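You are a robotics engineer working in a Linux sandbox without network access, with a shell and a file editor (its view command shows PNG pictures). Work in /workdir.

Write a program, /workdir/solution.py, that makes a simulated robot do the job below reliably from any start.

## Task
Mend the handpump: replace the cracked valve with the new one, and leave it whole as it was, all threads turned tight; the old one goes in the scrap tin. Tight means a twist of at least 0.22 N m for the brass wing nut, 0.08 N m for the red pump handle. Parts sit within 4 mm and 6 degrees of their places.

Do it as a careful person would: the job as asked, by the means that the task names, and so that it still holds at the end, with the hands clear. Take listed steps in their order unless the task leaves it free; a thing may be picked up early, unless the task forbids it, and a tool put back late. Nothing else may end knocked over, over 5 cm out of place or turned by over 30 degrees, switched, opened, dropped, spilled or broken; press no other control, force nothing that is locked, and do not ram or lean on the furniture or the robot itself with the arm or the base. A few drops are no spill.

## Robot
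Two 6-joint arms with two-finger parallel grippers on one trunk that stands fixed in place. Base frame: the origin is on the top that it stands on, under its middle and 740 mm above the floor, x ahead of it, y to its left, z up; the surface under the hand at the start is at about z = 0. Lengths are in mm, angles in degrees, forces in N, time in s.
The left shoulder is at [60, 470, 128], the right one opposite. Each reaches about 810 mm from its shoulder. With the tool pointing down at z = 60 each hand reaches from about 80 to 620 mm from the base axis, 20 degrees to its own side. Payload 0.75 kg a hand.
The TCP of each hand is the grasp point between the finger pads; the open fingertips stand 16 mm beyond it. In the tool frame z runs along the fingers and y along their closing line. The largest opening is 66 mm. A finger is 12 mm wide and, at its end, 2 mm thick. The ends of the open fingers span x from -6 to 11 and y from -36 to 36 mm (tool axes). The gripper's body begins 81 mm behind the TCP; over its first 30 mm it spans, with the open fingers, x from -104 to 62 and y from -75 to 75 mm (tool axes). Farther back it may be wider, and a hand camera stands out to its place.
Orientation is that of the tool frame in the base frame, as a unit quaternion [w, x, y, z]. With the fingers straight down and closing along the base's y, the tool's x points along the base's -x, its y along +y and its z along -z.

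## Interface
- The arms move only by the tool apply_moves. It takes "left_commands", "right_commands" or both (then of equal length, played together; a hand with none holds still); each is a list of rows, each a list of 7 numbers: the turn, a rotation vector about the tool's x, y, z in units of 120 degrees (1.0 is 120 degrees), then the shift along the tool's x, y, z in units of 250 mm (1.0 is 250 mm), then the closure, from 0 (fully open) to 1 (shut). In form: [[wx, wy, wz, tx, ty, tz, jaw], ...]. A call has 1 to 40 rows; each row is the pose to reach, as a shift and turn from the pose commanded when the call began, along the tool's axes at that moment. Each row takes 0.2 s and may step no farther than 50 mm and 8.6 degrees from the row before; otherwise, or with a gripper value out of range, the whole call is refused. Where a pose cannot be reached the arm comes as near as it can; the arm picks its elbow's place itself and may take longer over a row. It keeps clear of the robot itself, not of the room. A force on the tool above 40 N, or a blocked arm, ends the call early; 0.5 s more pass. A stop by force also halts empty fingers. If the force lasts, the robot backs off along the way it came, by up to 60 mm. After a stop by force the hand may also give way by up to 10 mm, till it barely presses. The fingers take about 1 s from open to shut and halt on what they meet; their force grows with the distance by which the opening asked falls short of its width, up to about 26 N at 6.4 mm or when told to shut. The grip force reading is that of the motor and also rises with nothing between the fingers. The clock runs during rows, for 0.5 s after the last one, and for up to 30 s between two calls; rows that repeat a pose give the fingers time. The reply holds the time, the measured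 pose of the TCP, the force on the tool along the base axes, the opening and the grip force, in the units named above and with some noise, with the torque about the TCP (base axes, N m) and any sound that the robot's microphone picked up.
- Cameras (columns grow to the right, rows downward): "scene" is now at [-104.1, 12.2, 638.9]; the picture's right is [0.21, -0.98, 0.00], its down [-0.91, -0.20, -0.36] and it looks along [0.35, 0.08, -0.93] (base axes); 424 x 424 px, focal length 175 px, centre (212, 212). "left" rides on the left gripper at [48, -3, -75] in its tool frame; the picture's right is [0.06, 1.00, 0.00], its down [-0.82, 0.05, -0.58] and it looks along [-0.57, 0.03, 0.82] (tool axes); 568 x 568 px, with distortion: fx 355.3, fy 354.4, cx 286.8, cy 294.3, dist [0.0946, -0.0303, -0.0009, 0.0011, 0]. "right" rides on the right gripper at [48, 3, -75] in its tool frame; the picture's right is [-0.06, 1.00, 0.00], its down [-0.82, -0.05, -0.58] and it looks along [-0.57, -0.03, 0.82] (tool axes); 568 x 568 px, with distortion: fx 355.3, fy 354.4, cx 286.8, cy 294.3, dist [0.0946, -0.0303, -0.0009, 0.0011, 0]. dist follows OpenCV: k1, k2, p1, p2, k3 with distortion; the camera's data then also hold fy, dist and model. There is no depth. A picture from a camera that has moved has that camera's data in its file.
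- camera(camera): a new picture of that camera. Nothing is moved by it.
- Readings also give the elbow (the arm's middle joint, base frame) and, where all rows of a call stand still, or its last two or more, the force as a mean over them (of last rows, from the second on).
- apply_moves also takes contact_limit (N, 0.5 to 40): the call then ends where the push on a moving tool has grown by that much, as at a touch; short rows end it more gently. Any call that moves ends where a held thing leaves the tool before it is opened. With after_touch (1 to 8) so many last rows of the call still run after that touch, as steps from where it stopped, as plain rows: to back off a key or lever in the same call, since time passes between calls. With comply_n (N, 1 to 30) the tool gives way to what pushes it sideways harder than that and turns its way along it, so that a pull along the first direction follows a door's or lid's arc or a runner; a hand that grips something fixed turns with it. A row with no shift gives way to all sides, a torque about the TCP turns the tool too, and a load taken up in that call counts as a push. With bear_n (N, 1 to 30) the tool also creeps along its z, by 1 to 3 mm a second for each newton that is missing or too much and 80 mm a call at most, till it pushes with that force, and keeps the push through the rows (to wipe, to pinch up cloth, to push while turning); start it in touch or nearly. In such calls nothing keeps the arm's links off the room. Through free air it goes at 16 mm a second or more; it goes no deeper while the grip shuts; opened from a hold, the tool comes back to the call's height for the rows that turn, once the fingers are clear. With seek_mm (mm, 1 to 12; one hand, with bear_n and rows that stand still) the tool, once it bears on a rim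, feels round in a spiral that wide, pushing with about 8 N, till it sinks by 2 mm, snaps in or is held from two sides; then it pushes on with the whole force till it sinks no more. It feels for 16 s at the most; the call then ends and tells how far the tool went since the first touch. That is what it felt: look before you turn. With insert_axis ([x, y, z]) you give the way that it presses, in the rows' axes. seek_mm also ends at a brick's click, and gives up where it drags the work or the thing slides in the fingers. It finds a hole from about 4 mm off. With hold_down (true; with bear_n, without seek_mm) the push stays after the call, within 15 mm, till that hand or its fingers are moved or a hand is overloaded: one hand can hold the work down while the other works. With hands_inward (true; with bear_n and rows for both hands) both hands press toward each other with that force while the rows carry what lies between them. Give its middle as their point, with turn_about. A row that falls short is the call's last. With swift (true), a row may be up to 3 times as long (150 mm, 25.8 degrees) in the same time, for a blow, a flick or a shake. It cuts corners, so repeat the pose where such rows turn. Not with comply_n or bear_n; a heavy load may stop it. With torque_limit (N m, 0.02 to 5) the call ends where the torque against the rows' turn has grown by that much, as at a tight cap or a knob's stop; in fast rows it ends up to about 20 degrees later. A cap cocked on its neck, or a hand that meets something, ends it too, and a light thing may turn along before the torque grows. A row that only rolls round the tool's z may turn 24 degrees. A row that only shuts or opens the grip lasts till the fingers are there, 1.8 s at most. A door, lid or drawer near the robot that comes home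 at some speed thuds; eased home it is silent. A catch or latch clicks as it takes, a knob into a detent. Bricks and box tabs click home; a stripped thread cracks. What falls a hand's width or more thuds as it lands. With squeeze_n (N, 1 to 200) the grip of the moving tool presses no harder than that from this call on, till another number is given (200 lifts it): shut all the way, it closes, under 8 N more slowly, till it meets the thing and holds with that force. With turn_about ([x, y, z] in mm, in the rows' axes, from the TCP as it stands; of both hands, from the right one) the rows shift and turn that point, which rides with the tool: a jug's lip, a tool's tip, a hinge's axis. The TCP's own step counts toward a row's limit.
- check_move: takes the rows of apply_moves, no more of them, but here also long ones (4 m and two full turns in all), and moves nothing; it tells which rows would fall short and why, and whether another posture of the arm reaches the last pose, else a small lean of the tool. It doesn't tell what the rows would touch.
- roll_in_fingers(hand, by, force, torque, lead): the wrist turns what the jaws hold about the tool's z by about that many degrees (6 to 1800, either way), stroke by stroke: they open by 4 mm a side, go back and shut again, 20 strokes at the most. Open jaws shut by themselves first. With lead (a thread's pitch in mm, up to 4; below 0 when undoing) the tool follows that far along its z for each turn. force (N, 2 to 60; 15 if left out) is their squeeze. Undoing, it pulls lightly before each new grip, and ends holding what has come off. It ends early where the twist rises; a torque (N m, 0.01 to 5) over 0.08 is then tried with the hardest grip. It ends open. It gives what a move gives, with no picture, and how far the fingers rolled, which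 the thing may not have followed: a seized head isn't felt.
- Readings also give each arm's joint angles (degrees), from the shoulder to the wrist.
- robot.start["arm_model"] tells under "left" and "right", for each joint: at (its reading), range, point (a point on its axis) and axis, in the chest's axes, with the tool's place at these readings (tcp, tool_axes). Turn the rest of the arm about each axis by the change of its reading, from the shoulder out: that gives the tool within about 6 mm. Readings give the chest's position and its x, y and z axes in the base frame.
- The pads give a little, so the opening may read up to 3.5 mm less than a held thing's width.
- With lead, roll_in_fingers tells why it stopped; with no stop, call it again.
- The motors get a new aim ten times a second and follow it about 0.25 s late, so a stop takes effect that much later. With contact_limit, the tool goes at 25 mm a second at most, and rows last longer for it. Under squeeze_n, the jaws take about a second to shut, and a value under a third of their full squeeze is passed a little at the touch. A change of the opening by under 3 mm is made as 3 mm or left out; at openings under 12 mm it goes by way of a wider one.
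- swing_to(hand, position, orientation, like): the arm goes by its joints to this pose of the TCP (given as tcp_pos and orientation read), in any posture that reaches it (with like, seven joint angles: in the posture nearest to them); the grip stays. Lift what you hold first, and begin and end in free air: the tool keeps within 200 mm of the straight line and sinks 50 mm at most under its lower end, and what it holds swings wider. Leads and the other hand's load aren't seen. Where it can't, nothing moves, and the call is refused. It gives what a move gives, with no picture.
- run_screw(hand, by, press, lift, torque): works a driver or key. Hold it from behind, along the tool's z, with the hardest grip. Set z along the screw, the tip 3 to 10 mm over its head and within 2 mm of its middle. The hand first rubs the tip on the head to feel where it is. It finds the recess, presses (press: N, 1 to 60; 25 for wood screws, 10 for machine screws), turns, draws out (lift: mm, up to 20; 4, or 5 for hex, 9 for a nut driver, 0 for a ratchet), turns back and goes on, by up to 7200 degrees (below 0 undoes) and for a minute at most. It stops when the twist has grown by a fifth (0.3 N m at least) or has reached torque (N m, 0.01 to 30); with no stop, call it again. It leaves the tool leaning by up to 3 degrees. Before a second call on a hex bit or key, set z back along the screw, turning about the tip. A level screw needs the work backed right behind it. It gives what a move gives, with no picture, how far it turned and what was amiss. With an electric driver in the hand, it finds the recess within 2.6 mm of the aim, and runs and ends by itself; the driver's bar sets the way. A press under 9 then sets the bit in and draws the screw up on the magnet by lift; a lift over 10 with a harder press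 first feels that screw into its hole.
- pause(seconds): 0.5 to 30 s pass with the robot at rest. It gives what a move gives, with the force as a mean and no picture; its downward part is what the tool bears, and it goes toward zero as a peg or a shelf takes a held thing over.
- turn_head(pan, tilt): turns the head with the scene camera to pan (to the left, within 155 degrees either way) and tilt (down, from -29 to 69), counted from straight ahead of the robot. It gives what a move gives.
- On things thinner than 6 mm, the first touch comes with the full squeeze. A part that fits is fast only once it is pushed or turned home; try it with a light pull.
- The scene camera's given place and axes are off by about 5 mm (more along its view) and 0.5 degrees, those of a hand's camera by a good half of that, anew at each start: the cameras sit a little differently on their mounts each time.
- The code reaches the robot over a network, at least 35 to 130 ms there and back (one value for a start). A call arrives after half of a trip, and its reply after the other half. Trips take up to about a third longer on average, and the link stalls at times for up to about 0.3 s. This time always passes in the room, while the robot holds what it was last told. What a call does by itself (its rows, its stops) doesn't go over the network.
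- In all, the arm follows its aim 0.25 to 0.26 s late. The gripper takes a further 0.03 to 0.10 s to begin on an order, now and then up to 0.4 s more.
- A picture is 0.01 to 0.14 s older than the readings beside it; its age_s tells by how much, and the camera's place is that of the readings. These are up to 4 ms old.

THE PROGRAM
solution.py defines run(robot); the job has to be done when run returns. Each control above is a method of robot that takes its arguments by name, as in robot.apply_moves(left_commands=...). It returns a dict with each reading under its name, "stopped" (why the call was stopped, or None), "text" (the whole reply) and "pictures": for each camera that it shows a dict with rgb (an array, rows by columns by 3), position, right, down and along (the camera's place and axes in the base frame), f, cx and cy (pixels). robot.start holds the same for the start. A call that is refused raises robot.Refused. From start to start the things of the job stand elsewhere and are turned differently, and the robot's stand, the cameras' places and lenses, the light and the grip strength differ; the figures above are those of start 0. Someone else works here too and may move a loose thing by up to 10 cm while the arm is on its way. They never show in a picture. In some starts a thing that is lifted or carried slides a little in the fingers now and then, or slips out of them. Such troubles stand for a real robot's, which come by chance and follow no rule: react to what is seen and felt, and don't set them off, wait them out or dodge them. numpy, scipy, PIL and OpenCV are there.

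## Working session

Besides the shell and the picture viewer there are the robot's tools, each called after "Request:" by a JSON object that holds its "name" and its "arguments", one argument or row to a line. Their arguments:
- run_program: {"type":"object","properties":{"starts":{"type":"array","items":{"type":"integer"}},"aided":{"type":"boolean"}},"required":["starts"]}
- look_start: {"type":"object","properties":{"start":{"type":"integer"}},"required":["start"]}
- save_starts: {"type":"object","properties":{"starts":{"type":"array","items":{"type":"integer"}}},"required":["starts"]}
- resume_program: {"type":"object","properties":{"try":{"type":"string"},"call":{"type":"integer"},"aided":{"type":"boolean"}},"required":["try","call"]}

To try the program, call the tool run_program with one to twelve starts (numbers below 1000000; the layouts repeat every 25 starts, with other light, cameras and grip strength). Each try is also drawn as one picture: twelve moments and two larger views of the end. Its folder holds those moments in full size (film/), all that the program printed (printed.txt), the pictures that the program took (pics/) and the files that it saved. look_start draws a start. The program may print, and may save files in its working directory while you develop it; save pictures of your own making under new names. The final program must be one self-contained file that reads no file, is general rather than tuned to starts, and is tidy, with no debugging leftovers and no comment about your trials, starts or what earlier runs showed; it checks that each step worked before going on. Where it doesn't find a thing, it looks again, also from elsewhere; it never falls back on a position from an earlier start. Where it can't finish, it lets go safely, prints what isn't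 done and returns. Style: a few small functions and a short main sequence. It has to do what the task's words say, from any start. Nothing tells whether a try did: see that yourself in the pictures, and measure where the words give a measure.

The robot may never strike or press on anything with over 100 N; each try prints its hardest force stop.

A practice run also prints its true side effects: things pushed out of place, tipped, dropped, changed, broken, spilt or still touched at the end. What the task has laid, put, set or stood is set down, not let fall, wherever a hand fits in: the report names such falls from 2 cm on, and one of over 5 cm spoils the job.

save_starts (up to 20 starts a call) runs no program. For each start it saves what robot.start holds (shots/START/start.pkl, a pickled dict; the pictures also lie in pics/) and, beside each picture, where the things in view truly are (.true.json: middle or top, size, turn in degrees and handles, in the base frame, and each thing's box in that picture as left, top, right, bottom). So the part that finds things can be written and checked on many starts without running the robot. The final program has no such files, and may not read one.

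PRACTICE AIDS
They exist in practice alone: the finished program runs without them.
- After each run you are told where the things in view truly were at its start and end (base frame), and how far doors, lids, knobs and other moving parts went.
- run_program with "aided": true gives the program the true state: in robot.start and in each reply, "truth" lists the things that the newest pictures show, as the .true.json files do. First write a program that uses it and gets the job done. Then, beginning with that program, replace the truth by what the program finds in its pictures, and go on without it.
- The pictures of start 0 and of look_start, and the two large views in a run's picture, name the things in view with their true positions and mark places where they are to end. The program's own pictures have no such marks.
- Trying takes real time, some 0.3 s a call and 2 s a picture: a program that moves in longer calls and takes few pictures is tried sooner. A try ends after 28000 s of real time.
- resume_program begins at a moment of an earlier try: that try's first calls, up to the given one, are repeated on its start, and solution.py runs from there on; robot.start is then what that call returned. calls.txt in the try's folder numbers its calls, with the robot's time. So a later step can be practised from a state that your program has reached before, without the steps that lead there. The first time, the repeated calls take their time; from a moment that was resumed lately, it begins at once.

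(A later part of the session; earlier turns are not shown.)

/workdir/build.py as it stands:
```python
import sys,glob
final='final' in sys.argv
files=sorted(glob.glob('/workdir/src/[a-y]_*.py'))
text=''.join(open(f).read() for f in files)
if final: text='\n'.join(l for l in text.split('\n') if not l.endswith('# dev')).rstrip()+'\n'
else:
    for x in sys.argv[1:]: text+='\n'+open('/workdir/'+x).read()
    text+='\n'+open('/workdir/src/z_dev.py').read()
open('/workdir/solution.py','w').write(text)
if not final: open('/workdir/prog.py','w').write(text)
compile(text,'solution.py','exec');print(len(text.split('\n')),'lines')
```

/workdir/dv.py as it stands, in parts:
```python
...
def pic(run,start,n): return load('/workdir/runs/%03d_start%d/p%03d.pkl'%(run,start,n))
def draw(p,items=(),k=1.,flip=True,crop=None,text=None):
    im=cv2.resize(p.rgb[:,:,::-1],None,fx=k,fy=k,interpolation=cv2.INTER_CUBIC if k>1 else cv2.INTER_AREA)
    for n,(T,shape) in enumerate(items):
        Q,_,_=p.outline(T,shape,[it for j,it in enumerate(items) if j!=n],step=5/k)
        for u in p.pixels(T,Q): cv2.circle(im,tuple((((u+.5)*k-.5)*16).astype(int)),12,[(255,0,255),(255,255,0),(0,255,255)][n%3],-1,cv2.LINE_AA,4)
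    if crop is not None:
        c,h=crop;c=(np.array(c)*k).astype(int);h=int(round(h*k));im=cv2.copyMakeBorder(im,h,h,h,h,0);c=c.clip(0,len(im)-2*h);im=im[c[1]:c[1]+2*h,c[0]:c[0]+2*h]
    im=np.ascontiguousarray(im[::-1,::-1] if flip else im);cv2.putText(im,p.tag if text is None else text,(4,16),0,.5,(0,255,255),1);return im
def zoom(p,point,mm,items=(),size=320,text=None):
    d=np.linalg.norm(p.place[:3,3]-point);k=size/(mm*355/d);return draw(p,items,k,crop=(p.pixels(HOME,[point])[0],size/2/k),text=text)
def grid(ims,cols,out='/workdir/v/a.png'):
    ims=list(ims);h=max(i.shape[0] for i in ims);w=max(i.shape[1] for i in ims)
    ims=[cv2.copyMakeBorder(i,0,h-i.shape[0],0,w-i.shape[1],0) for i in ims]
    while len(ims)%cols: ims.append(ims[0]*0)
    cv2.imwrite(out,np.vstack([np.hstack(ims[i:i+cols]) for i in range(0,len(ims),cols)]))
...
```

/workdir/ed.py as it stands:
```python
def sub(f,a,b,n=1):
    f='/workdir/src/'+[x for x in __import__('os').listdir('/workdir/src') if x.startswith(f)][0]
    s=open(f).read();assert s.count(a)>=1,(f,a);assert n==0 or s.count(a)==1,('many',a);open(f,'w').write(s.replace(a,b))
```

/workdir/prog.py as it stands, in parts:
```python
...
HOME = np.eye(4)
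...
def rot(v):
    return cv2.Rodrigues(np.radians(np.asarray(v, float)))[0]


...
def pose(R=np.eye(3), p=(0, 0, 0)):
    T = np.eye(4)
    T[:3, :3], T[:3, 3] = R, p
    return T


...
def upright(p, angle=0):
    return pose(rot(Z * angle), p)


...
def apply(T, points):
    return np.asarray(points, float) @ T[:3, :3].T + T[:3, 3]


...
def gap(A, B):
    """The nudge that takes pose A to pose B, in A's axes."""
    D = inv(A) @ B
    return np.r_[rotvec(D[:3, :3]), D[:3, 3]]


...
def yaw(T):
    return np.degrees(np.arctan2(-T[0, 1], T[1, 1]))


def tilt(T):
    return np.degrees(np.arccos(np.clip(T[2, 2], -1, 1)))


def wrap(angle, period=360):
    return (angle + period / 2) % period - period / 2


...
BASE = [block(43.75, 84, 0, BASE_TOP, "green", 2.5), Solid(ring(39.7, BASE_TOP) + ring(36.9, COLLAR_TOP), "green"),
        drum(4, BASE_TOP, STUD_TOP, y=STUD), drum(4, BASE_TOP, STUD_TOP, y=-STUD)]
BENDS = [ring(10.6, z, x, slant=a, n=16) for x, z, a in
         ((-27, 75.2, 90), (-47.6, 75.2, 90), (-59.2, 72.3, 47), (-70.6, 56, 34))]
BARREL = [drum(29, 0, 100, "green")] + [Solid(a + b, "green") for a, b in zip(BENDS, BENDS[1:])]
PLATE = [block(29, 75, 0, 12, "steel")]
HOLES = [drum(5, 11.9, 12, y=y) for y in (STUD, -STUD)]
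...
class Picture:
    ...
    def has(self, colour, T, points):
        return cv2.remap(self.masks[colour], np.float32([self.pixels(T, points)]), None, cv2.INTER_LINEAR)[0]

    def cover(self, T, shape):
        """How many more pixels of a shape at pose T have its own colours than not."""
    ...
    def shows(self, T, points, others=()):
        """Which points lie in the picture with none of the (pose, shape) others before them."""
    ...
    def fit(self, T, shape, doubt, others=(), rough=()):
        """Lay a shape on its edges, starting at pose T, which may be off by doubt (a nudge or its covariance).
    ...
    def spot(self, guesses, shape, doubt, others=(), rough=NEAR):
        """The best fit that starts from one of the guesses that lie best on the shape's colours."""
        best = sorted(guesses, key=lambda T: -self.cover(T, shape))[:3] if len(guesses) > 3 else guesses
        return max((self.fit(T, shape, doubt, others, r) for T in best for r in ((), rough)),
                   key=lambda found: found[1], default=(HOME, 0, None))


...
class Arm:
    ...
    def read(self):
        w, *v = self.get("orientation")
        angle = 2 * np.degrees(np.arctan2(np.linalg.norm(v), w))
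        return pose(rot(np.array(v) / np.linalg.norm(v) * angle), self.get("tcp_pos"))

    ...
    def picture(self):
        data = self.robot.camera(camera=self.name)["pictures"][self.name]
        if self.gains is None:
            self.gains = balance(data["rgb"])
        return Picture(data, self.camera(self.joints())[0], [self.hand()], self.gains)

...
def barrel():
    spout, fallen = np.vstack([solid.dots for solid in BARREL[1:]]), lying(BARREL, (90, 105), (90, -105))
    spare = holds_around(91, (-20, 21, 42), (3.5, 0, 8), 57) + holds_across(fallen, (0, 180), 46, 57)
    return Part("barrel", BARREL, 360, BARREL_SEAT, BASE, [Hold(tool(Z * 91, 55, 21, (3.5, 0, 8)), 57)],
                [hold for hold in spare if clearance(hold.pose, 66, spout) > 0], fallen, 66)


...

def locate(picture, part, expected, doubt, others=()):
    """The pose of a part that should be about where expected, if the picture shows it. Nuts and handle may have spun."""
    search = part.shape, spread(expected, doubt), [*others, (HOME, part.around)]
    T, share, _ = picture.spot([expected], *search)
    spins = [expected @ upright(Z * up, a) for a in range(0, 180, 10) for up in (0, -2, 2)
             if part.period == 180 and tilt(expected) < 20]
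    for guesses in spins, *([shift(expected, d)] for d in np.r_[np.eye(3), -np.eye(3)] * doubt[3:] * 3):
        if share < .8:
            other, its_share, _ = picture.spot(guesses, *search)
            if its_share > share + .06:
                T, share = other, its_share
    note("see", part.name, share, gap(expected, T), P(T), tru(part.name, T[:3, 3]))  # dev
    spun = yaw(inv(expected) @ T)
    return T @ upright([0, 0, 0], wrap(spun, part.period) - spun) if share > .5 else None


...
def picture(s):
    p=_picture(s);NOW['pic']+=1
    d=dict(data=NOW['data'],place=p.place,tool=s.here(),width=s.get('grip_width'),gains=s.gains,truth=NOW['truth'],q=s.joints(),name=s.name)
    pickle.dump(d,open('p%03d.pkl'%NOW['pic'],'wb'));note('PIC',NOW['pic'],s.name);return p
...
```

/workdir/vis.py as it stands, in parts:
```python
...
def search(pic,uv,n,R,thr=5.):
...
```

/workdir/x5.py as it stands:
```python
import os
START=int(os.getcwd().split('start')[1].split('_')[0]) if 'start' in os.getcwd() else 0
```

```bash
cd /workdir; cat > t_v2.py <<'E'
from dv import *
ims=[]
for n in(126,127,130):
    p=pic(37,68,n);ims.append(draw(p,k=.7))
p=pic(37,68,126);ims.append(cv2.cvtColor(cv2.resize(np.uint8(p.masks['green'][::-1,::-1]*255),None,fx=.7,fy=.7),cv2.COLOR_GRAY2BGR))
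for n,T in((125,upright([0,0,55])),(133,upright([0,0,55])),(140,upright([0,0,55])),(126,None)):
    p=pic(37,65,n);ims.append(draw(p,[(T,BARREL)] if T is not None else [],k=.7))
grid(ims,4)
E
python3 t_v2.py; ./lg 37 65 "." 170 7 8 | sed -n '/^113[0-9]/,/^117/p' | grep -v spot | head -20; ./lg 37 65 "." 170 7 8 | sed -n '/^1246/,/^1272/p' | head; ./lg 37 65 "STOP|TROUBLE" 200 7 8
```

```text
1133.2 c835 grip barrel 57 [0.09 -0.31 0.28 -0.19 -1.76 0.14] p[139.5 -41.4 98.8] side 85 lean 21 F[1.1, 0.1, 3.9] M[0.04, 0.16, -0.06] w57.3/32.8 None
1153.0 c848 PIC 125 right
1153.0 c848 learn right 0.67 [0. 0.05 0.01 0.19 -0.01 0.08]
1153.0 c848 see barrel 0.50 [-1.72 -2.12 -0.01 -2.5 -0.94 -5.18] ([-2.2 -2.3 52.2] yaw 0.1 t3.0) None
1153.0 c848 TROUBLE the barrel cannot be seen in the hand p[-0.2 -1.4 156.3] side 55 lean 21 F[-0.9, -0.6, 9.1] M[0.08, 0.1, 0.02] w55.8/28.1
1161.8 c852 pull 8 1.09 p[3.9 3.3 157.5] side 55 lean 20 F[0.4, 0.7, -6.7] M[-0.09, -0.01, 0.0] w55.8/28.0 None
1164.3 c855 take barrel left 20.87 0 p[2.9 -1.7 156.9] side 55 lean 21
1169.8 c860 PIC 126 left
1169.8 c860 see barrel 0.14 [0.37 0.35 -1.02 2.24 -0.24 -0.48] ([5.3 -1.6 56.7] yaw -0.8 t0.5) None
1169.8 c861 PIC 127 left
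1177.3 c865 PIC 128 left
1246.2 c911 grip barrel 57 [0.26 0.13 0.07 -0.89 -0.98 -1.01] p[226.2 -137.4 99.5] side 140 lean 21 F[1.4, 0.3, 4.8] M[0.02, 0.15, 0.01] w57.0/32.5 None
1261.7 c919 PIC 133 right
1261.7 c919 learn right 0.81 [-0.03 -0. 0.13 0. -0.39 -0.09]
1261.7 c919 see barrel 0.36 [-0.58 -0.18 0. 0.1 -6.32 0.37] ([0.9 -6.9 56.1] yaw 0.3 t0.7) None
1261.7 c919 TROUBLE the barrel cannot be seen in the hand p[-0.6 -1.4 155. ] side 56 lean 21 F[1.4, -2.5, -4.2] M[-0.08, -0.04, -0.02] w56.1/28.6
1270.0 c922 pull 8 3.79 p[-0.5 1.4 158.9] side 56 lean 20 F[-0.4, -0.5, -6.3] M[-0.08, -0.02, -0.02] w56.1/29.3 None
1271.4 c923 pull 16 12.50 p[-0.6 0.7 167.6] side 55 lean 20 F[0.1, -0.4, -7.4] M[-0.07, -0.03, -0.02] w56.1/29.4 None
1271.4 c924 place barrel 12.00 ([195. -158. 0.] yaw -0.0 t0.0) p[194.1 -158.7 99.3] side 55 lean 21
1286.4 c932 down 2.00 [0.05 -0.13 -0.15 -0.11 0.9 2.6 ] [-0.9, 1.9, -6.4]
1287.3 c933 down 4.00 [-0.28 -0.33 -0.34 0.49 -0.1 2.5 ] [1.9, -4.7, -5.6]
1074.4 c787 STOP  6 (left hand): the held thing left the tool p[42.3 -152.6 143.1] side 20 lean 21 F[0.4, -0.3, 0.4] M[0.0, 0.03, -0.01] w0.0/24.0 None
1074.4 c787 TROUBLE the barrel slipped from the left hand p[42.3 -152.6 143.1] side 20 lean 21 F[0.4, -0.3, 0.4] M[0.0, 0.03, -0.01] w0.0/24.0
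1153.0 c848 TROUBLE the barrel cannot be seen in the hand p[-0.2 -1.4 156.3] side 55 lean 21 F[-0.9, -0.6, 9.1] M[0.08, 0.1, 0.02] w55.8/28.1
1261.7 c919 TROUBLE the barrel cannot be seen in the hand p[-0.6 -1.4 155. ] side 56 lean 21 F[1.4, -2.5, -4.2] M[-0.08, -0.04, -0.02] w56.1/28.6
1312.6 c957 STOP  5 (left hand): the arm was blocked p[176.5 -122.3 110.9] side 34 lean 18 F[-1.5, 1.3, -5.3] M[-0.05, -0.06, 0.01] w57.3/32.6 None
1312.6 c957 TROUBLE the left hand met something p[176.5 -122.3 110.9] side 34 lean 18 F[-1.5, 1.3, -5.3] M[-0.05, -0.06, 0.01] w57.3/32.6
```

View /workdir/v/a.png

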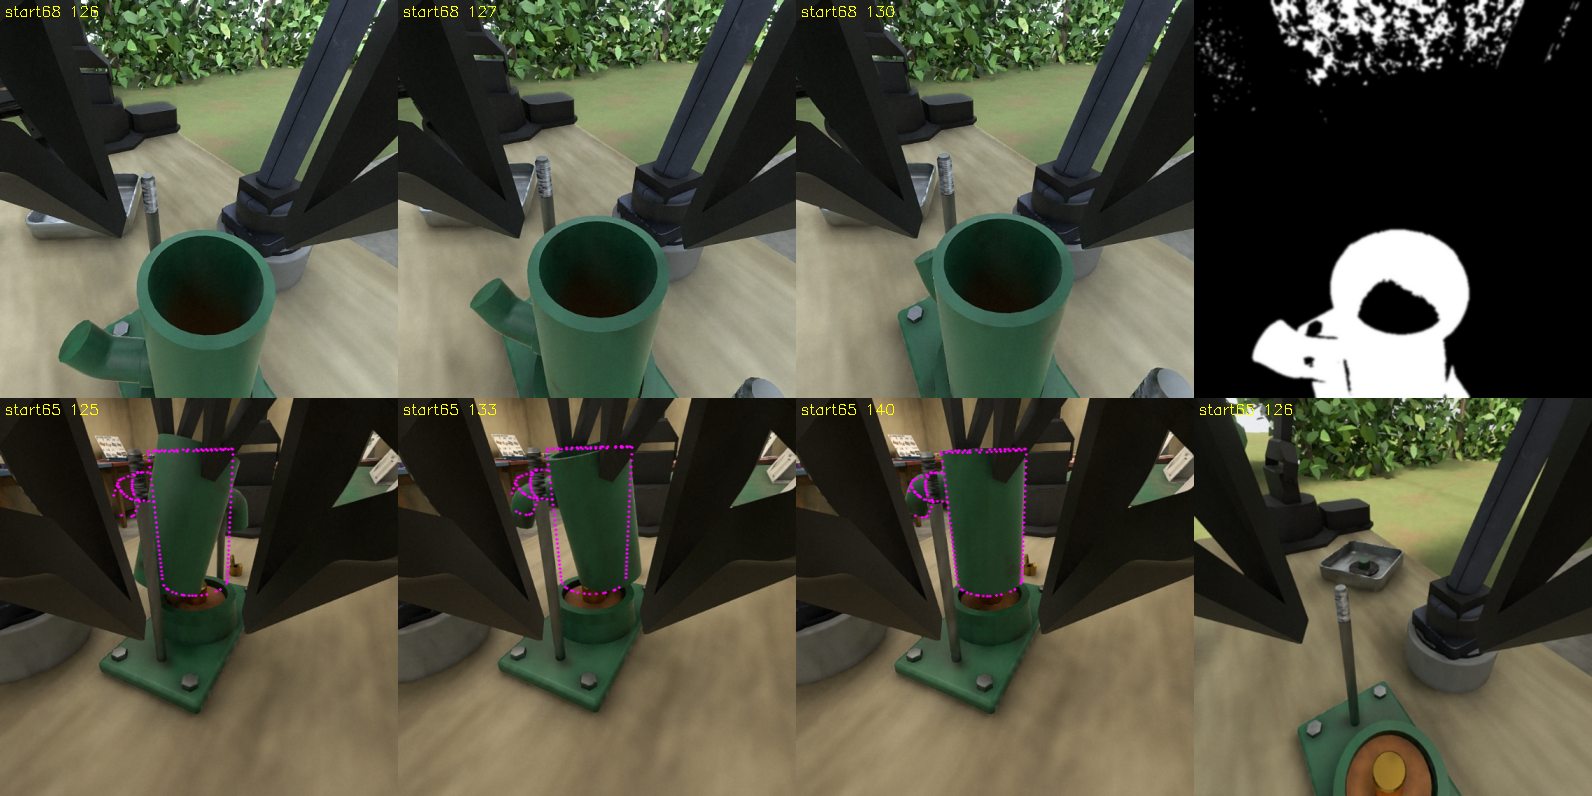

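```bash
cd /workdir; cp -r src bak/src_037; cat > e3.py <<'E'
from ed import sub
sub('b','''PLATE = [block''','''SPOUT = np.vstack([np.linspace(a, b, 4)[:, ::2] * .7 + .3 * np.linspace(a, b, 4).mean(1, keepdims=True)
                   for a, b in zip(BENDS, BENDS[1:])]).reshape(-1, 3)  # points inside it
PLATE = [block''')
sub('f','''def locate(''','''def by_spout(picture, T):
    """The barrel's drum looks alike all round and from both ends: of those poses, the one that has its spout on the green."""
    def worth(turned):
        points = apply(turned, SPOUT)
        beyond = points + 2 * (points - picture.place[:3, 3])
        telling = picture.shows(HOME, beyond, [(T, BARREL[:1]), (HOME, BASE)])
        return (picture.has("green", HOME, points) - .5) @ telling - np.linalg.norm(gap(T, turned)) / 60

    ends = [T] if tilt(T) < 20 else [T, T @ pose(rot(X * 180), Z * 100)]
    turns = [end @ upright([0, 0, 0], a) for end in ends for a in range(0, 360, 4)]
    best = max((turned for turned in turns if apply(turned, SPOUT)[:, 2].min() > -5), key=worth, default=T)
    return picture.spot([best @ upright([0, 0, 0], a) for a in (0, -3, 3)], BARREL, (1, 1, 3, 2, 2, 1), [(HOME, BASE)])


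def locate(''')
E
python3 e3.py; python3 build.py x5.py; cat > t_bar4.py <<'E'
from dv import *
import re,time
b=barrel();ims=[]
def run1(r,s,show=()):
    L=open('runs/%03d_start%d/log.txt'%(r,s)).read().split('\n');out=''
    for i,l in enumerate(L):
        if ' PIC ' in l: n=int(l.split()[3]);arm=l.split()[4]
        m=re.search(r' (see|found) barrel.*\(\[(.*?)\] yaw (\S+) tilt (\S+)\)',l) or re.search(r' (spout) .*\(\[(.*?)\] yaw (\S+) tilt (\S+)\)',l)
        if not m or n>152: continue
        p0=[float(v) for v in m[2].split()];y=float(m[3]);t=float(m[4])
        if arm=='right' and np.hypot(*p0[:2])<20: continue
        if m[1]=='see' and float(l.split()[4])<.5: continue
        p=pic(r,s,n)
        if t>20: T=max((upright([*p0[:2],0],a)@x for a in range(0,360,2) for x in b.rests[1:]),key=lambda T:-abs(wrap(yaw(T)-y))*50+p.cover(T,BARREL[:1]));T=p.fit(T,BARREL,(2,2,5,3,3,3))[0]
        else: T=upright(p0,y)
        t0=time.time();U,sh,_=by_spout(p,T);out+=' #%d %.0f>%.0f%s %.2f'%(n,y,yaw(U),'F' if U[:3,2]@T[:3,2]<0 else '',sh)
        if n in show: ims.append(zoom(p,apply(U,Z*50),260,[(U,BARREL)],300))
    print(s,out,'%.1fs'%(time.time()-t0))
run1(37,68,(116,117,118,119));run1(37,65,(121,122,123,124,129,130));run1(37,71,range(200))
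for s in(66,67,69,70,72,73,75,88): run1(37,s)
grid(ims[:15],5)
E
python3 t_bar4.py | cut -c1-420
```

```text
1549 lines
68  #102 0>0 0.76 #103 -35>-35 0.82 #116 170>-8F 0.72 #117 172>-9F 0.81 #118 60>38 0.99 #119 64>-121 0.60 #126 52>171 0.57 #127 57>-147 0.78 #128 54>-102 0.84 #129 45>-101 0.83 #130 54>-103 0.83 #131 53>-102 0.85 #132 52>-100 0.84 #133 45>-103 0.84 #134 41>49 0.83 #135 0>19 0.90 #136 1>28 0.73 #143 54>-103 0.88 #144 64>-150 0.77 #145 58>-102 0.83 #146 54>-101 0.80 #147 54>-102 0.85 #148 61>-100 0.82 #149 52>-72 0.67 
65  #107 0>0 0.79 #108 -34>-34 0.80 #119 -34>-34 0.80 #121 88>-32 0.90 #122 85>-33 0.74 #123 30>-87 0.75 #124 30>-78 0.90 #129 -104>-105 0.87 #130 -104>-104 0.76 #131 84>102 0.70 #132 84>103 0.78 #136 9>9 0.80 #137 9>9 0.72 #138 2>1 0.75 #139 2>2 0.76 #146 1>1 0.71 0.2s
71  #102 0>0 0.80 #103 -34>-34 0.75 #114 -34>-34 0.78 #115 95>95 0.71 #116 96>96 0.81 #117 104>104 0.69 #118 103>103 0.79 #119 96>88 0.78 #120 89>89 0.67 #127 1>1 0.74 0.2s
66  #94 0>0 0.79 #95 -34>-34 0.77 #109 -34>-34 0.75 #115 2>2 0.77 0.2s
67  #105 0>0 0.81 #106 -32>-33 0.73 #124 -33>-33 0.75 #131 0>0 0.77 0.2s
69  #113 0>0 0.82 #114 -34>-34 0.75 #134 -34>-34 0.82 #139 0>0 0.77 0.2s
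70  #97 0>7 0.81 #98 -33>-33 0.79 #109 -33>-33 0.79 #114 1>1 0.78 0.2s
72  #96 -0>0 0.77 #97 -34>-34 0.73 #108 -34>-34 0.76 #113 1>1 0.77 0.2s
73  #96 0>0 0.80 #97 -34>-34 0.78 #110 -34>-34 0.79 #117 1>1 0.78 0.2s
75  #99 0>0 0.75 #100 -32>-32 0.77 #114 -32>-32 0.76 #119 2>2 0.77 0.2s
88  #101 0>0 0.77 #102 -34>-34 0.75 #117 -34>-34 0.77 #124 1>1 0.77 0.2s
```

View /workdir/v/a.png

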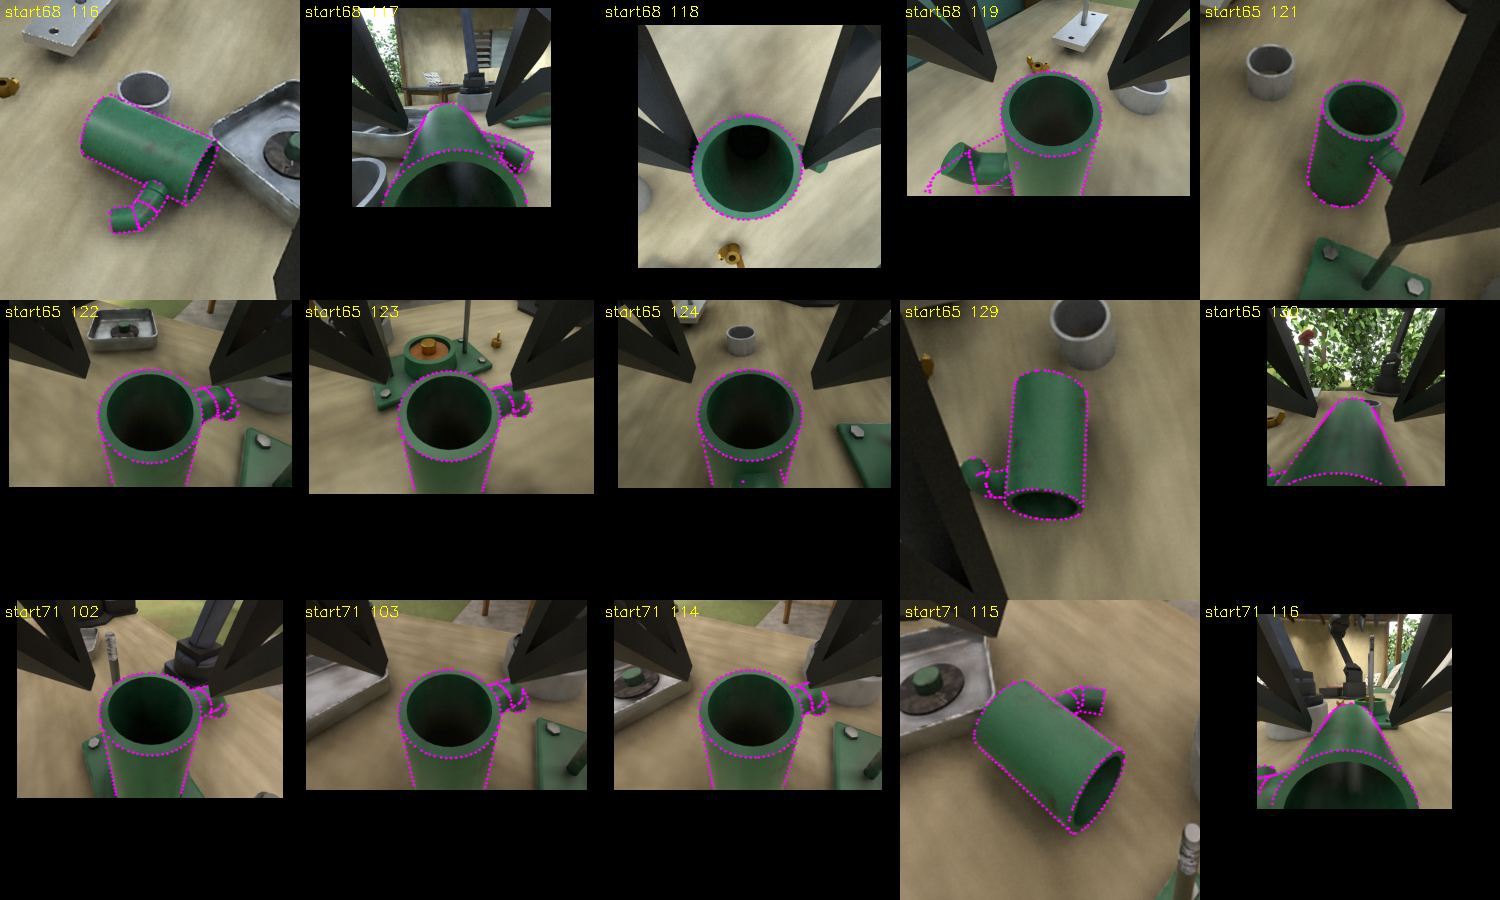

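```bash
cd /workdir; cat > e3.py <<'E'
from ed import sub
s=open('src/f_looking.py').read();i=s.index('    ends = [T] if');j=s.index('def locate')
s=s[:i]+'''    turns = [end @ upright([0, 0, 0], a) for end in (T, T @ pose(rot(X * 180), Z * 100)) for a in range(0, 360, 4)]
    best = max((turned for turned in turns if apply(turned, SPOUT)[:, 2].min() > -5), key=worth, default=T)
    fits = [picture.fit(best @ upright([0, 0, 0], a), BARREL, (1, 1, 3, 2, 2, 1), [(HOME, BASE)]) for a in (0, -3, 3, -6, 6)]
    return max(fits, key=lambda fit: fit[1] + worth(fit[0]) / 100)[:2]


'''+s[j:]
open('src/f_looking.py','w').write(s)
E
python3 e3.py; python3 build.py x5.py; sed -i 's/U,sh,_=by_spout/U,sh=by_spout/; s/^grid.*/for r,s in((36,61),(36,62),(36,64),(36,53),(36,58),(36,59),(36,55),(36,56),(36,57),(33,31),(33,32),(33,33),(33,36),(33,39),(33,40),(33,41),(33,43),(33,44)): run1(r,s)\nrun1(37,70,(97,));grid(ims[-2:],2)/' t_bar4.py; python3 t_bar4.py | cut -c1-330
```

```text
1549 lines
68  #102 0>0 0.77 #103 -35>-35 0.82 #116 170>-8F 0.72 #117 172>-9F 0.80 #118 60>30F 0.98 #119 64>30F 0.71 #126 52>-35F 0.76 #127 57>-51F 0.71 #128 54>-69F 0.84 #129 45>-77F 0.91 #130 54>-78F 0.89 #131 53>-78F 0.89 #132 52>-78F 0.95 #133 45>-78F 0.90 #134 41>51 0.85 #135 0>23 0.96 #136 1>32 0.74 #143 54>-103 0.87 #144 64>-146 0.8
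65  #107 0>0 0.78 #108 -34>-34 0.80 #119 -34>-34 0.79 #121 88>-153F 0.81 #122 85>-33 0.74 #123 30>-87 0.75 #124 30>-79 0.90 #129 -104>-104 0.85 #130 -104>-105 0.75 #131 84>103 0.68 #132 84>103 0.77 #136 9>9 0.80 #137 9>9 0.72 #138 2>1 0.75 #139 2>2 0.75 #146 1>1 0.72 0.2s
71  #102 0>0 0.80 #103 -34>-34 0.75 #114 -34>-34 0.77 #115 95>95 0.70 #116 96>96 0.81 #117 104>104 0.69 #118 103>103 0.78 #119 96>89 0.83 #120 89>89 0.67 #127 1>1 0.74 0.2s
66  #94 0>3 0.76 #95 -34>-34 0.77 #109 -34>-34 0.75 #115 2>1 0.77 0.2s
67  #105 0>0 0.80 #106 -32>-33 0.73 #124 -33>-33 0.75 #131 0>-0 0.78 0.2s
69  #113 0>0 0.82 #114 -34>-34 0.75 #134 -34>-34 0.82 #139 0>0 0.77 0.2s
70  #97 0>0 0.79 #98 -33>-33 0.77 #109 -33>-33 0.79 #114 1>1 0.77 0.2s
72  #96 -0>0 0.76 #97 -34>-34 0.73 #108 -34>-34 0.76 #113 1>1 0.77 0.2s
73  #96 0>7 0.77 #97 -34>-34 0.77 #110 -34>-34 0.78 #117 1>1 0.78 0.2s
75  #99 0>0 0.74 #100 -32>-32 0.77 #114 -32>-32 0.76 #119 2>2 0.77 0.2s
88  #101 0>0 0.77 #102 -34>-34 0.74 #117 -34>-34 0.77 #124 1>1 0.77 0.2s
61  #97 0>5 0.76 #98 -34>-34 0.74 #109 -34>-34 0.75 0.2s
62  #95 0>3 0.72 #96 -34>-34 0.75 #108 -34>-34 0.81 #120 14>14 0.78 0.2s
64  #101 0>0 0.82 #102 -35>-35 0.80 #113 -35>-35 0.79 0.2s
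53  #97 0>5 0.74 #98 -34>-34 0.76 #111 -34>-34 0.77 0.2s
58  #100 -0>-0 0.76 #101 -33>-33 0.80 #112 -33>-33 0.79 0.2s
59  #98 -0>3 0.73 #99 -34>-34 0.76 #112 -33>-33 0.73 0.2s
55  #99 -0>4 0.69 #100 -34>-34 0.80 #109 -34>-34 0.79 0.2s
56  #99 0>0 0.78 #100 -34>-34 0.78 #108 -34>-34 0.78 0.2s
57  #100 0>0 0.77 #101 -33>-33 0.75 #110 -33>-33 0.78 0.2s
31  #104 0>0 0.79 #105 -34>-34 0.81 #117 -35>-35 0.78 0.2s
32  #102 0>0 0.75 #103 -34>-34 0.70 #118 -34>-34 0.73 0.2s
33  #103 0>0 0.78 #104 -34>-34 0.76 #119 -34>-34 0.75 0.2s
36  #103 0>0 0.79 #104 -34>-34 0.76 #115 -34>-34 0.78 0.2s
39  #105 0>0 0.76 #106 -33>-33 0.78 #118 -33>-33 0.78 0.2s
40  #99 0>0 0.75 #100 -34>-34 0.74 #111 -35>-35 0.79 0.2s
41  #105 0>0 0.70 #106 -32>-32 0.72 #117 -32>-31 0.72 0.2s
43  #96 0>0 0.75 #97 -34>-34 0.69 #108 -34>-34 0.74 0.2s
44  #100 0>0 0.77 #101 -35>-35 0.77 #112 -35>-35 0.78 0.2s
70  #97 0>0 0.79 #98 -33>-33 0.77 #109 -33>-33 0.79 #114 1>1 0.77 0.2s
```

```bash
cd /workdir; for s in 65 66 67 69 70 71 72 73 75 88; do echo == $s; python3 st.py 37 $s 11 14 | grep -v CHECK | grep -E ">1 |,[2-9][0-9]," | sed -E 's/ T side/ s/; s/ ([0-9,-]*)(([0-9-]+,){9}) / ..\2/' | cut -c1-110; done
```

```text
== 65
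2207 r gap0.3 seen92 s9 w38.7 ..5,24,31,30,27,24,38,34,33,->1 s-68 M0.21 w38.7
2250 l gap0.1 seen-94 s91 w16.8 ..6,30,29,24,34,19,30,31,31,->0 s-0 M0.21 w15.9
2291 l gap-0.1 seen-154 s31 w16.8 ..4,21,39,16,39,13,41,14,17,->0 s-21 M0.17 w15.9
2331 l gap-0.1 seen-176 s99 w38.7 ..7,35,31,22,-22,6,6,-10,-18,->0 s60 M0.06 w20.7
2353 l gap-0.1 seen-147 s39 w16.8 ..5,35,23,37,24,39,20,43,21,->0 s-21 M0.24 w15.9
2393 l gap-0.1 seen-175 s99 w38.7 ..1,25,24,21,18,14,6,-14,-30,->0 s61 M0.16 w15.6
2415 l gap-0.0 seen-140 s46 w16.8 ..0,27,41,17,46,21,39,24,14,->0 s-19 M0.1 w15.9
2464 l gap-0.1 seen-177 s99 w38.7 ..8,22,23,31,36,36,33,34,35,->1 s85 M0.22 w38.7
2489 r gap-0.2 seen26 s-58 w38.7 25,31,29,37,34,36, ->1 s-67 M0.21 w38.7
== 66
1999 r gap0.2 seen95 s12 w38.5 ..8,29,29,27,24,37,35,31,36,->1 s-23 M0.25 w38.5
2035 l gap0.0 seen86 s92 w16.8 19,21,16,18,14,17,13,10,0,20,27,34,6,27,35,14,30,36,13,38,19,35,8,32,35,10,40,2
2123 r gap-0.2 seen63 s-21 w38.5 31,48,37,36, ->1 s-27 M0.2 w38.8
== 67
2154 r gap1.1 seen93 s9 w38.6 ..6,35,27,20,32,34,25,40,36,->1 s-34 M0.16 w38.9
2193 l gap-0.1 seen85 s91 w16.8 ..0,30,73,43,31,75,40,37,44,->1 s16 M
2266 r gap0.2 seen57 s-27 w38.6 25,26,29,36,37,39, ->1 s-35 M0.07 w38.9
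== 69
2275 r gap1.0 seen95 s11 w38.5 ..0,26,28,27,31,31,34,36,33,->1 s-22 M0.29 w38.5
2307 l gap-0.5 seen88 s94 w16.6 ..0,26,24,26,26,34,29,33,21,->0 s-2 M0.12 w16.3
2369 l gap-0.3 seen25 s31 w16.6 ..9,7,2,38,34,62,51,43,42,->1 s-0 M0.37 w15.9
2403 r gap0.4 seen65 s-19 w38.5 50,54,50, ->1 s-23 M0.22 w38.5
== 70
2022 r gap0.2 seen95 s11 w38.5 ..8,22,34,20,30,20,33,35,35,->1 s-38 M0.28 w38.9
2059 l gap-0.0 seen85 s91 w16.6 15,17,19,4,13,12,7,1,14,30,35,6,35,13,38,-1,37,20,38,-2,41,19,40,15,45,7,42,2,
2140 r gap-0.2 seen59 s-25 w38.5 23,31,33,32,35,36, ->1 s-35 M0.29 w38.9
== 71
2285 r gap0.1 seen99 s12 w39.0 ..7,27,23,28,17,31,37,35,36,->1 s-35 M0.28 w39.0
2327 l gap-0.2 seen84 s91 w16.8 13,17,18,10,3,5,24,23,26,30,22,30,35,3,40,16,34,6,38,17,36,28,39,27,45,16,40,9
2425 r gap-0.0 seen59 s-25 w38.6 29,32,33,22,39,43, ->1 s-34 M0.19 w39.0
== 72
1945 r gap0.9 seen100 s12 w38.7 ..8,31,35,32,32,31,36,39,41,->1 s-38 M0.37 w38.7
1985 l gap0.2 seen85 s91 w16.6 ..4,39,33,68,32,69,43,38,38,->
2056 r gap0.4 seen54 s-30 w38.6 38,37,38, ->1 s-34 M0.34 w38.7
== 73
2095 r gap0.4 seen101 s12 w38.9 7,8,11,8,7,15,17,18,17,22,23,19,14,24,24,28,23,28,25,18,28,30,38,36,20,30,20,1
2132 r gap-0.0 seen55 s-29 w38.7 35,27,28,29,27,35,32,39, ->1 s-41 M0.29 w38.9
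2159 l gap0.1 seen83 s89 w16.7 15,16,10,11,5,-1,19,25,31,31,33,31,37,4,37,24,37,25,38,6,39,14,43,8,41,12,43,38
2239 r gap-0.2 seen51 s-33 w38.7 27,28,28,38,37,40, ->1 s-42 M0.09 w38.9
== 75
2010 r gap0.9 seen92 s8 w38.8 ..3,25,26,33,29,34,31,39,34,->1 s-39 M0.13 w38.8
2044 l gap-0.2 seen87 s93 w16.8 17,20,19,11,16,15,10,4,1,20,17,25,31,27,28,31,34,15,35,21,33,34,13,35,10,37,14
2126 r gap0.3 seen50 s-34 w38.8 33,37,38,37, ->1 s-40 M0.31 w38.8
== 88
2162 r gap0.7 seen91 s8 w38.4 ..9,22,22,28,28,30,35,35,33,->1 s-28 M0.17 w38.7
2199 l gap-0.1 seen94 s95 w16.8 ..9,36,30,70,33,72,42,45,35,->1 s27
2269 r gap-0.1 seen62 s-22 w38.4 25,27,33,28,37,40, ->1 s-32 M0.29 w38.7
```

```bash
cd /workdir && wc -l src/*.py && cat src/f_looking.py
```

```text
  109 src/a_geometry.py
   86 src/b_shapes.py
  143 src/c_pictures.py
  254 src/d_arm.py
  110 src/e_parts.py
  184 src/f_looking.py
  209 src/g_handling.py
  199 src/h_nuts.py
  188 src/i_job.py
   62 src/z_dev.py
 1544 total
# ---------------------------------------------------------------- looking

REST = {"left": tool((0, 250, 300), 45, 10), "right": tool((170, -480, 300), -60, 10)}

# Views of the pump: side, lean, distance and the height looked at.
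VIEWS = {"left": [(50, 15, 320, 130), (90, 45, 300, 80), (90, 55, 210, 80), (70, 35, 240, 130), (70, 15, 210, 130),
                  (10, 0, 260, 130), (-20, 15, 190, 130)],
         "right": [(-55, 10, 320, 130), (-85, 45, 260, 130), (-70, 55, 220, 80), (-40, 55, 260, 80),
                   (-55, 20, 210, 130), (-25, 15, 210, 130)]}

# High views of the top: the point looked at, side and lean.
LOOKOUTS = {"left": [((-40, 160, 0), 30, -10), ((130, -20, 0), 70, -18), ((-70, 40, 0), 60, -5), ((60, 200, 0), 70, -15),
                     ((-110, 220, 0), 0, -5), ((130, -150, 0), 110, 0)],
            "right": [((-40, -290, 0), -25, -10), ((140, -160, 0), -60, -15), ((260, -330, 0), -110, -15),
                      ((-70, -260, 0), -50, 0), ((0, -380, 0), -10, -15)]}


def rest(arm):
    if arm.misses(REST[arm.name]) > 40:
        arm.travel(REST[arm.name])


def make_way(arm, bench):
    for other in bench.arms:
        if other is not arm:
            rest(other)


def find_pump(arm):
    """Look over the middle of the top for the red handle on its green body."""
    for target in ([160, 60, 130], [200, 140, 130], [200, -40, 130], [300, 60, 130]):
        picture = arm.look(target, 50, 10, 380)
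        guesses = [upright(p * [1, 1, 0], a) for p in picture.blobs("red", 220, 400, 4000) for a in range(-90, 90, 10)]
        T, share, doubt = picture.spot(guesses, PUMP, [3, 3, 10, 15, 15, 15], rough=FAR)
        note("find_pump", len(guesses), share, P(T))  # dev
        if share > .65:
            arm.pump = upright(T[:3, 3] * [1, 1, 0], yaw(T))
            return arm.correct(picture, T, HOME, doubt)
    raise Trouble("the pump was not found")


def calibrate(arm):
    seen = sum(arm.learn(arm.look(Z * height, *view), PUMP) for *view, height in VIEWS[arm.name])
    note("calibrated", arm.name, seen, arm.error.ravel(), P(arm.origin()))  # dev
    if seen < 4:
        raise Trouble(f"the {arm.name} hand cannot see the pump well enough")


def spread(T, doubt):
    """The covariance, in T's axes, of turns and shifts that are in doubt along the pump's axes."""
    axes = carry(pose(T[:3, :3].T))
    return axes @ np.diag(np.square(doubt)) @ axes.T


def levelled(T):
    return upright(T[:3, 3], yaw(T)) if tilt(T) < 8 else T


def by_spout(picture, T):
    """The barrel's drum looks alike all round and from both ends: of those poses, the one that has its spout on the green."""
    def worth(turned):
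        points = apply(turned, SPOUT)
        beyond = points + 2 * (points - picture.place[:3, 3])
        telling = picture.shows(HOME, beyond, [(T, BARREL[:1]), (HOME, BASE)])
        return (picture.has("green", HOME, points) - .5) @ telling - np.linalg.norm(gap(T, turned)) / 60

    turns = [end @ upright([0, 0, 0], a) for end in (T, T @ pose(rot(X * 180), Z * 100)) for a in range(0, 360, 4)]
    best = max((turned for turned in turns if apply(turned, SPOUT)[:, 2].min() > -5), key=worth, default=T)
    fits = [picture.fit(best @ upright([0, 0, 0], a), BARREL, (1, 1, 3, 2, 2, 1), [(HOME, BASE)]) for a in (0, -3, 3, -6, 6)]
    return max(fits, key=lambda fit: fit[1] + worth(fit[0]) / 100)[:2]


def locate(picture, part, expected, doubt, others=()):
    """The pose of a part that should be about where expected, if the picture shows it. Nuts and handle may have spun."""
    search = part.shape, spread(expected, doubt), [*others, (HOME, part.around)]
    T, share, _ = picture.spot([expected], *search)
    spins = [expected @ upright(Z * up, a) for a in range(0, 180, 10) for up in (0, -2, 2)
             if part.period == 180 and tilt(expected) < 20]
    for guesses in spins, *([shift(expected, d)] for d in np.r_[np.eye(3), -np.eye(3)] * doubt[3:] * 3):
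        if share < .8:
            other, its_share, _ = picture.spot(guesses, *search)
            if its_share > share + .06:
                T, share = other, its_share
    note("see", part.name, share, gap(expected, T), P(T), tru(part.name, T[:3, 3]))  # dev
    spun = yaw(inv(expected) @ T)
    return T @ upright([0, 0, 0], wrap(spun, part.period) - spun) if share > .5 else None


def see(arm, part, others=(), doubt=(1, 1, 15, 4, 4, 1)):
    """Measure a part that should be about where it was; tells whether it is there."""
    T = locate(arm.picture(), part, part.pose, doubt, others)
    if T is not None:
        part.pose = levelled(T)
    return T is not None


def guesses(picture, bench, part):
    """For each patch of the part's colour and each way of resting there: its poses, turned all round, and what hides it."""
    solid = max((solid for solid in part.shape if solid.colour), key=lambda solid: np.ptp(solid.points, axis=0)[:2].prod())
    area = np.sort(np.ptp(solid.points, axis=0))[1:].prod()
    known = [(other.pose, other.shape) for other in bench.parts if other is not part]
    for level in {0, BASE_TOP, part.seat[2, 3]}:
        for rest in part.rests:
            middle = apply(rest, solid.points.mean(0))
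            for blob in picture.blobs(solid.colour, level + middle[2], area / 5, area * 4)[:6]:
                if (level == 0 or np.linalg.norm(blob[:2]) < 85) and picture.shows(HOME, blob[None], known):
                    angles = range(0, part.period if abs(rest[2, 2]) > .99 else 360, 15)
                    yield [upright(blob, a) @ shift(rest, -middle) for a in angles], part.around if level > BASE_TOP else BASE


def has_room(bench, part, T):
    """Whether a part can be at T without sinking into the pump's foot or into a known thing."""
    others = [(HOME, BASE[:2]), *((other.pose, other.shape) for other in bench.parts if other is not part)]
    return part.over_seat(T) or all(solid.distance(apply(inv(place) @ T, part.dots)) > -4 for place, shape in others for solid in shape)


def recognise(picture, bench, part, least=.65):
    """Look for a part all over a picture, upright or fallen; tells whether it was found."""
    best = 0
    for poses, around in guesses(picture, bench, part):
        T, share, _ = picture.spot(poses, part.shape, spread(poses[0], [2, 2, 15, 15, 15, 2]), [(HOME, around)], FAR)
        note("spot", part.name, share, picture.cover(T, part.shape), picture.shows(T, part.dots).mean(), P(T), tru(part.name, T[:3, 3]))  # dev
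        worth = picture.cover(T, part.shape) * (share - .45)
        if share > least and worth > best and has_room(bench, part, T) and picture.shows(T, part.dots).mean() > .65:
            best, part.pose = worth, levelled(T)
    return best > 0


def look_out(arm, lookout):
    arm.travel(arm.view(*lookout, 390))
    return arm.picture()


def find(arm, bench, part):
    """Look for a part from where the hand is, then from high up: first near where it was, then all over the top."""
    pictures, views = [arm.picture()], [(hand, lookout) for hand in bench.arms for lookout in LOOKOUTS[hand.name]]
    for hand, lookout in sorted(views, key=lambda v: np.linalg.norm(v[1][0] - part.pose[:3, 3]) + 200 * (v[0] is not arm)):
        if recognise(pictures[-1], bench, part):
            break
        make_way(hand, bench)
        pictures.append(look_out(hand, lookout))
    else:
        if not any(recognise(picture, bench, part, .5) for picture in pictures):
            raise Trouble(f"the {part.name} was not found")
    note("found", part.name, P(part.pose), tru(part.name, part.pose[:3, 3]))  # dev
    make_way(arm, bench)


def chart(bench, pictures):
    """Note where most pictures show neither the bare top nor a known thing, and lay the leaflet's foot into that."""
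    grid = np.moveaxis(np.mgrid[-200:480:8., -520:480:8., 0:1][..., 0], 0, -1)
    top, known = grid.reshape(-1, 3), [(HOME, bench.fixed), *((part.pose, [part.bulk]) for part in bench.parts)]
    votes = sum((picture.has("wood", HOME, top) - .5) * picture.shows(HOME, top, known) for picture in pictures)
    bare = np.sign(votes).reshape(grid.shape[:2])
    bare *= cv2.erode(np.abs(bare), None)
    rim = (bare < 0) & (cv2.dilate(bare, None) > 0)
    bench.clutter = np.vstack([grid[rim] + Z * z for z in (5, 35)])

    def best_at(angle):
        near = (grid[:71, :71] - grid[35, 35]) @ rot(Z * angle)
        outside = (np.abs(near) - LEAFLET[0].points.max(0))[..., :2].max(2)
        match = cv2.filter2D(bare, -1, np.sign(outside) * (np.abs(outside) < 24) * (near[..., 0] < 30), borderType=0)
        return match.max(), upright(top[match.argmax()], angle)

    bench.leaflet = placed(max(map(best_at, range(-40, 41, 2)), key=lambda fit: fit[0])[1], LEAFLET)[0]
    note("leaflet", bench.leaflet.points.round().tolist())  # dev


def survey(left, right):
    """Learn where the pump, the new valve and the tin are, and how each arm errs."""
    find_pump(left)
    pictures = {}
    for arm in (left, right):
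        calibrate(arm)
        pictures[arm] = [look_out(arm, lookout) for lookout in LOOKOUTS[arm.name]]
        rest(arm)
        right.pump = right.pump if arm is right else left.origin()
    bench = Bench(left, right)
    for arm, part in ((left, bench.new), (right, bench.tin)):
        if not any(recognise(picture, bench, part) for picture in pictures[arm]):
            find(arm, bench, part)
    chart(bench, pictures[left] + pictures[right])
    return bench
```

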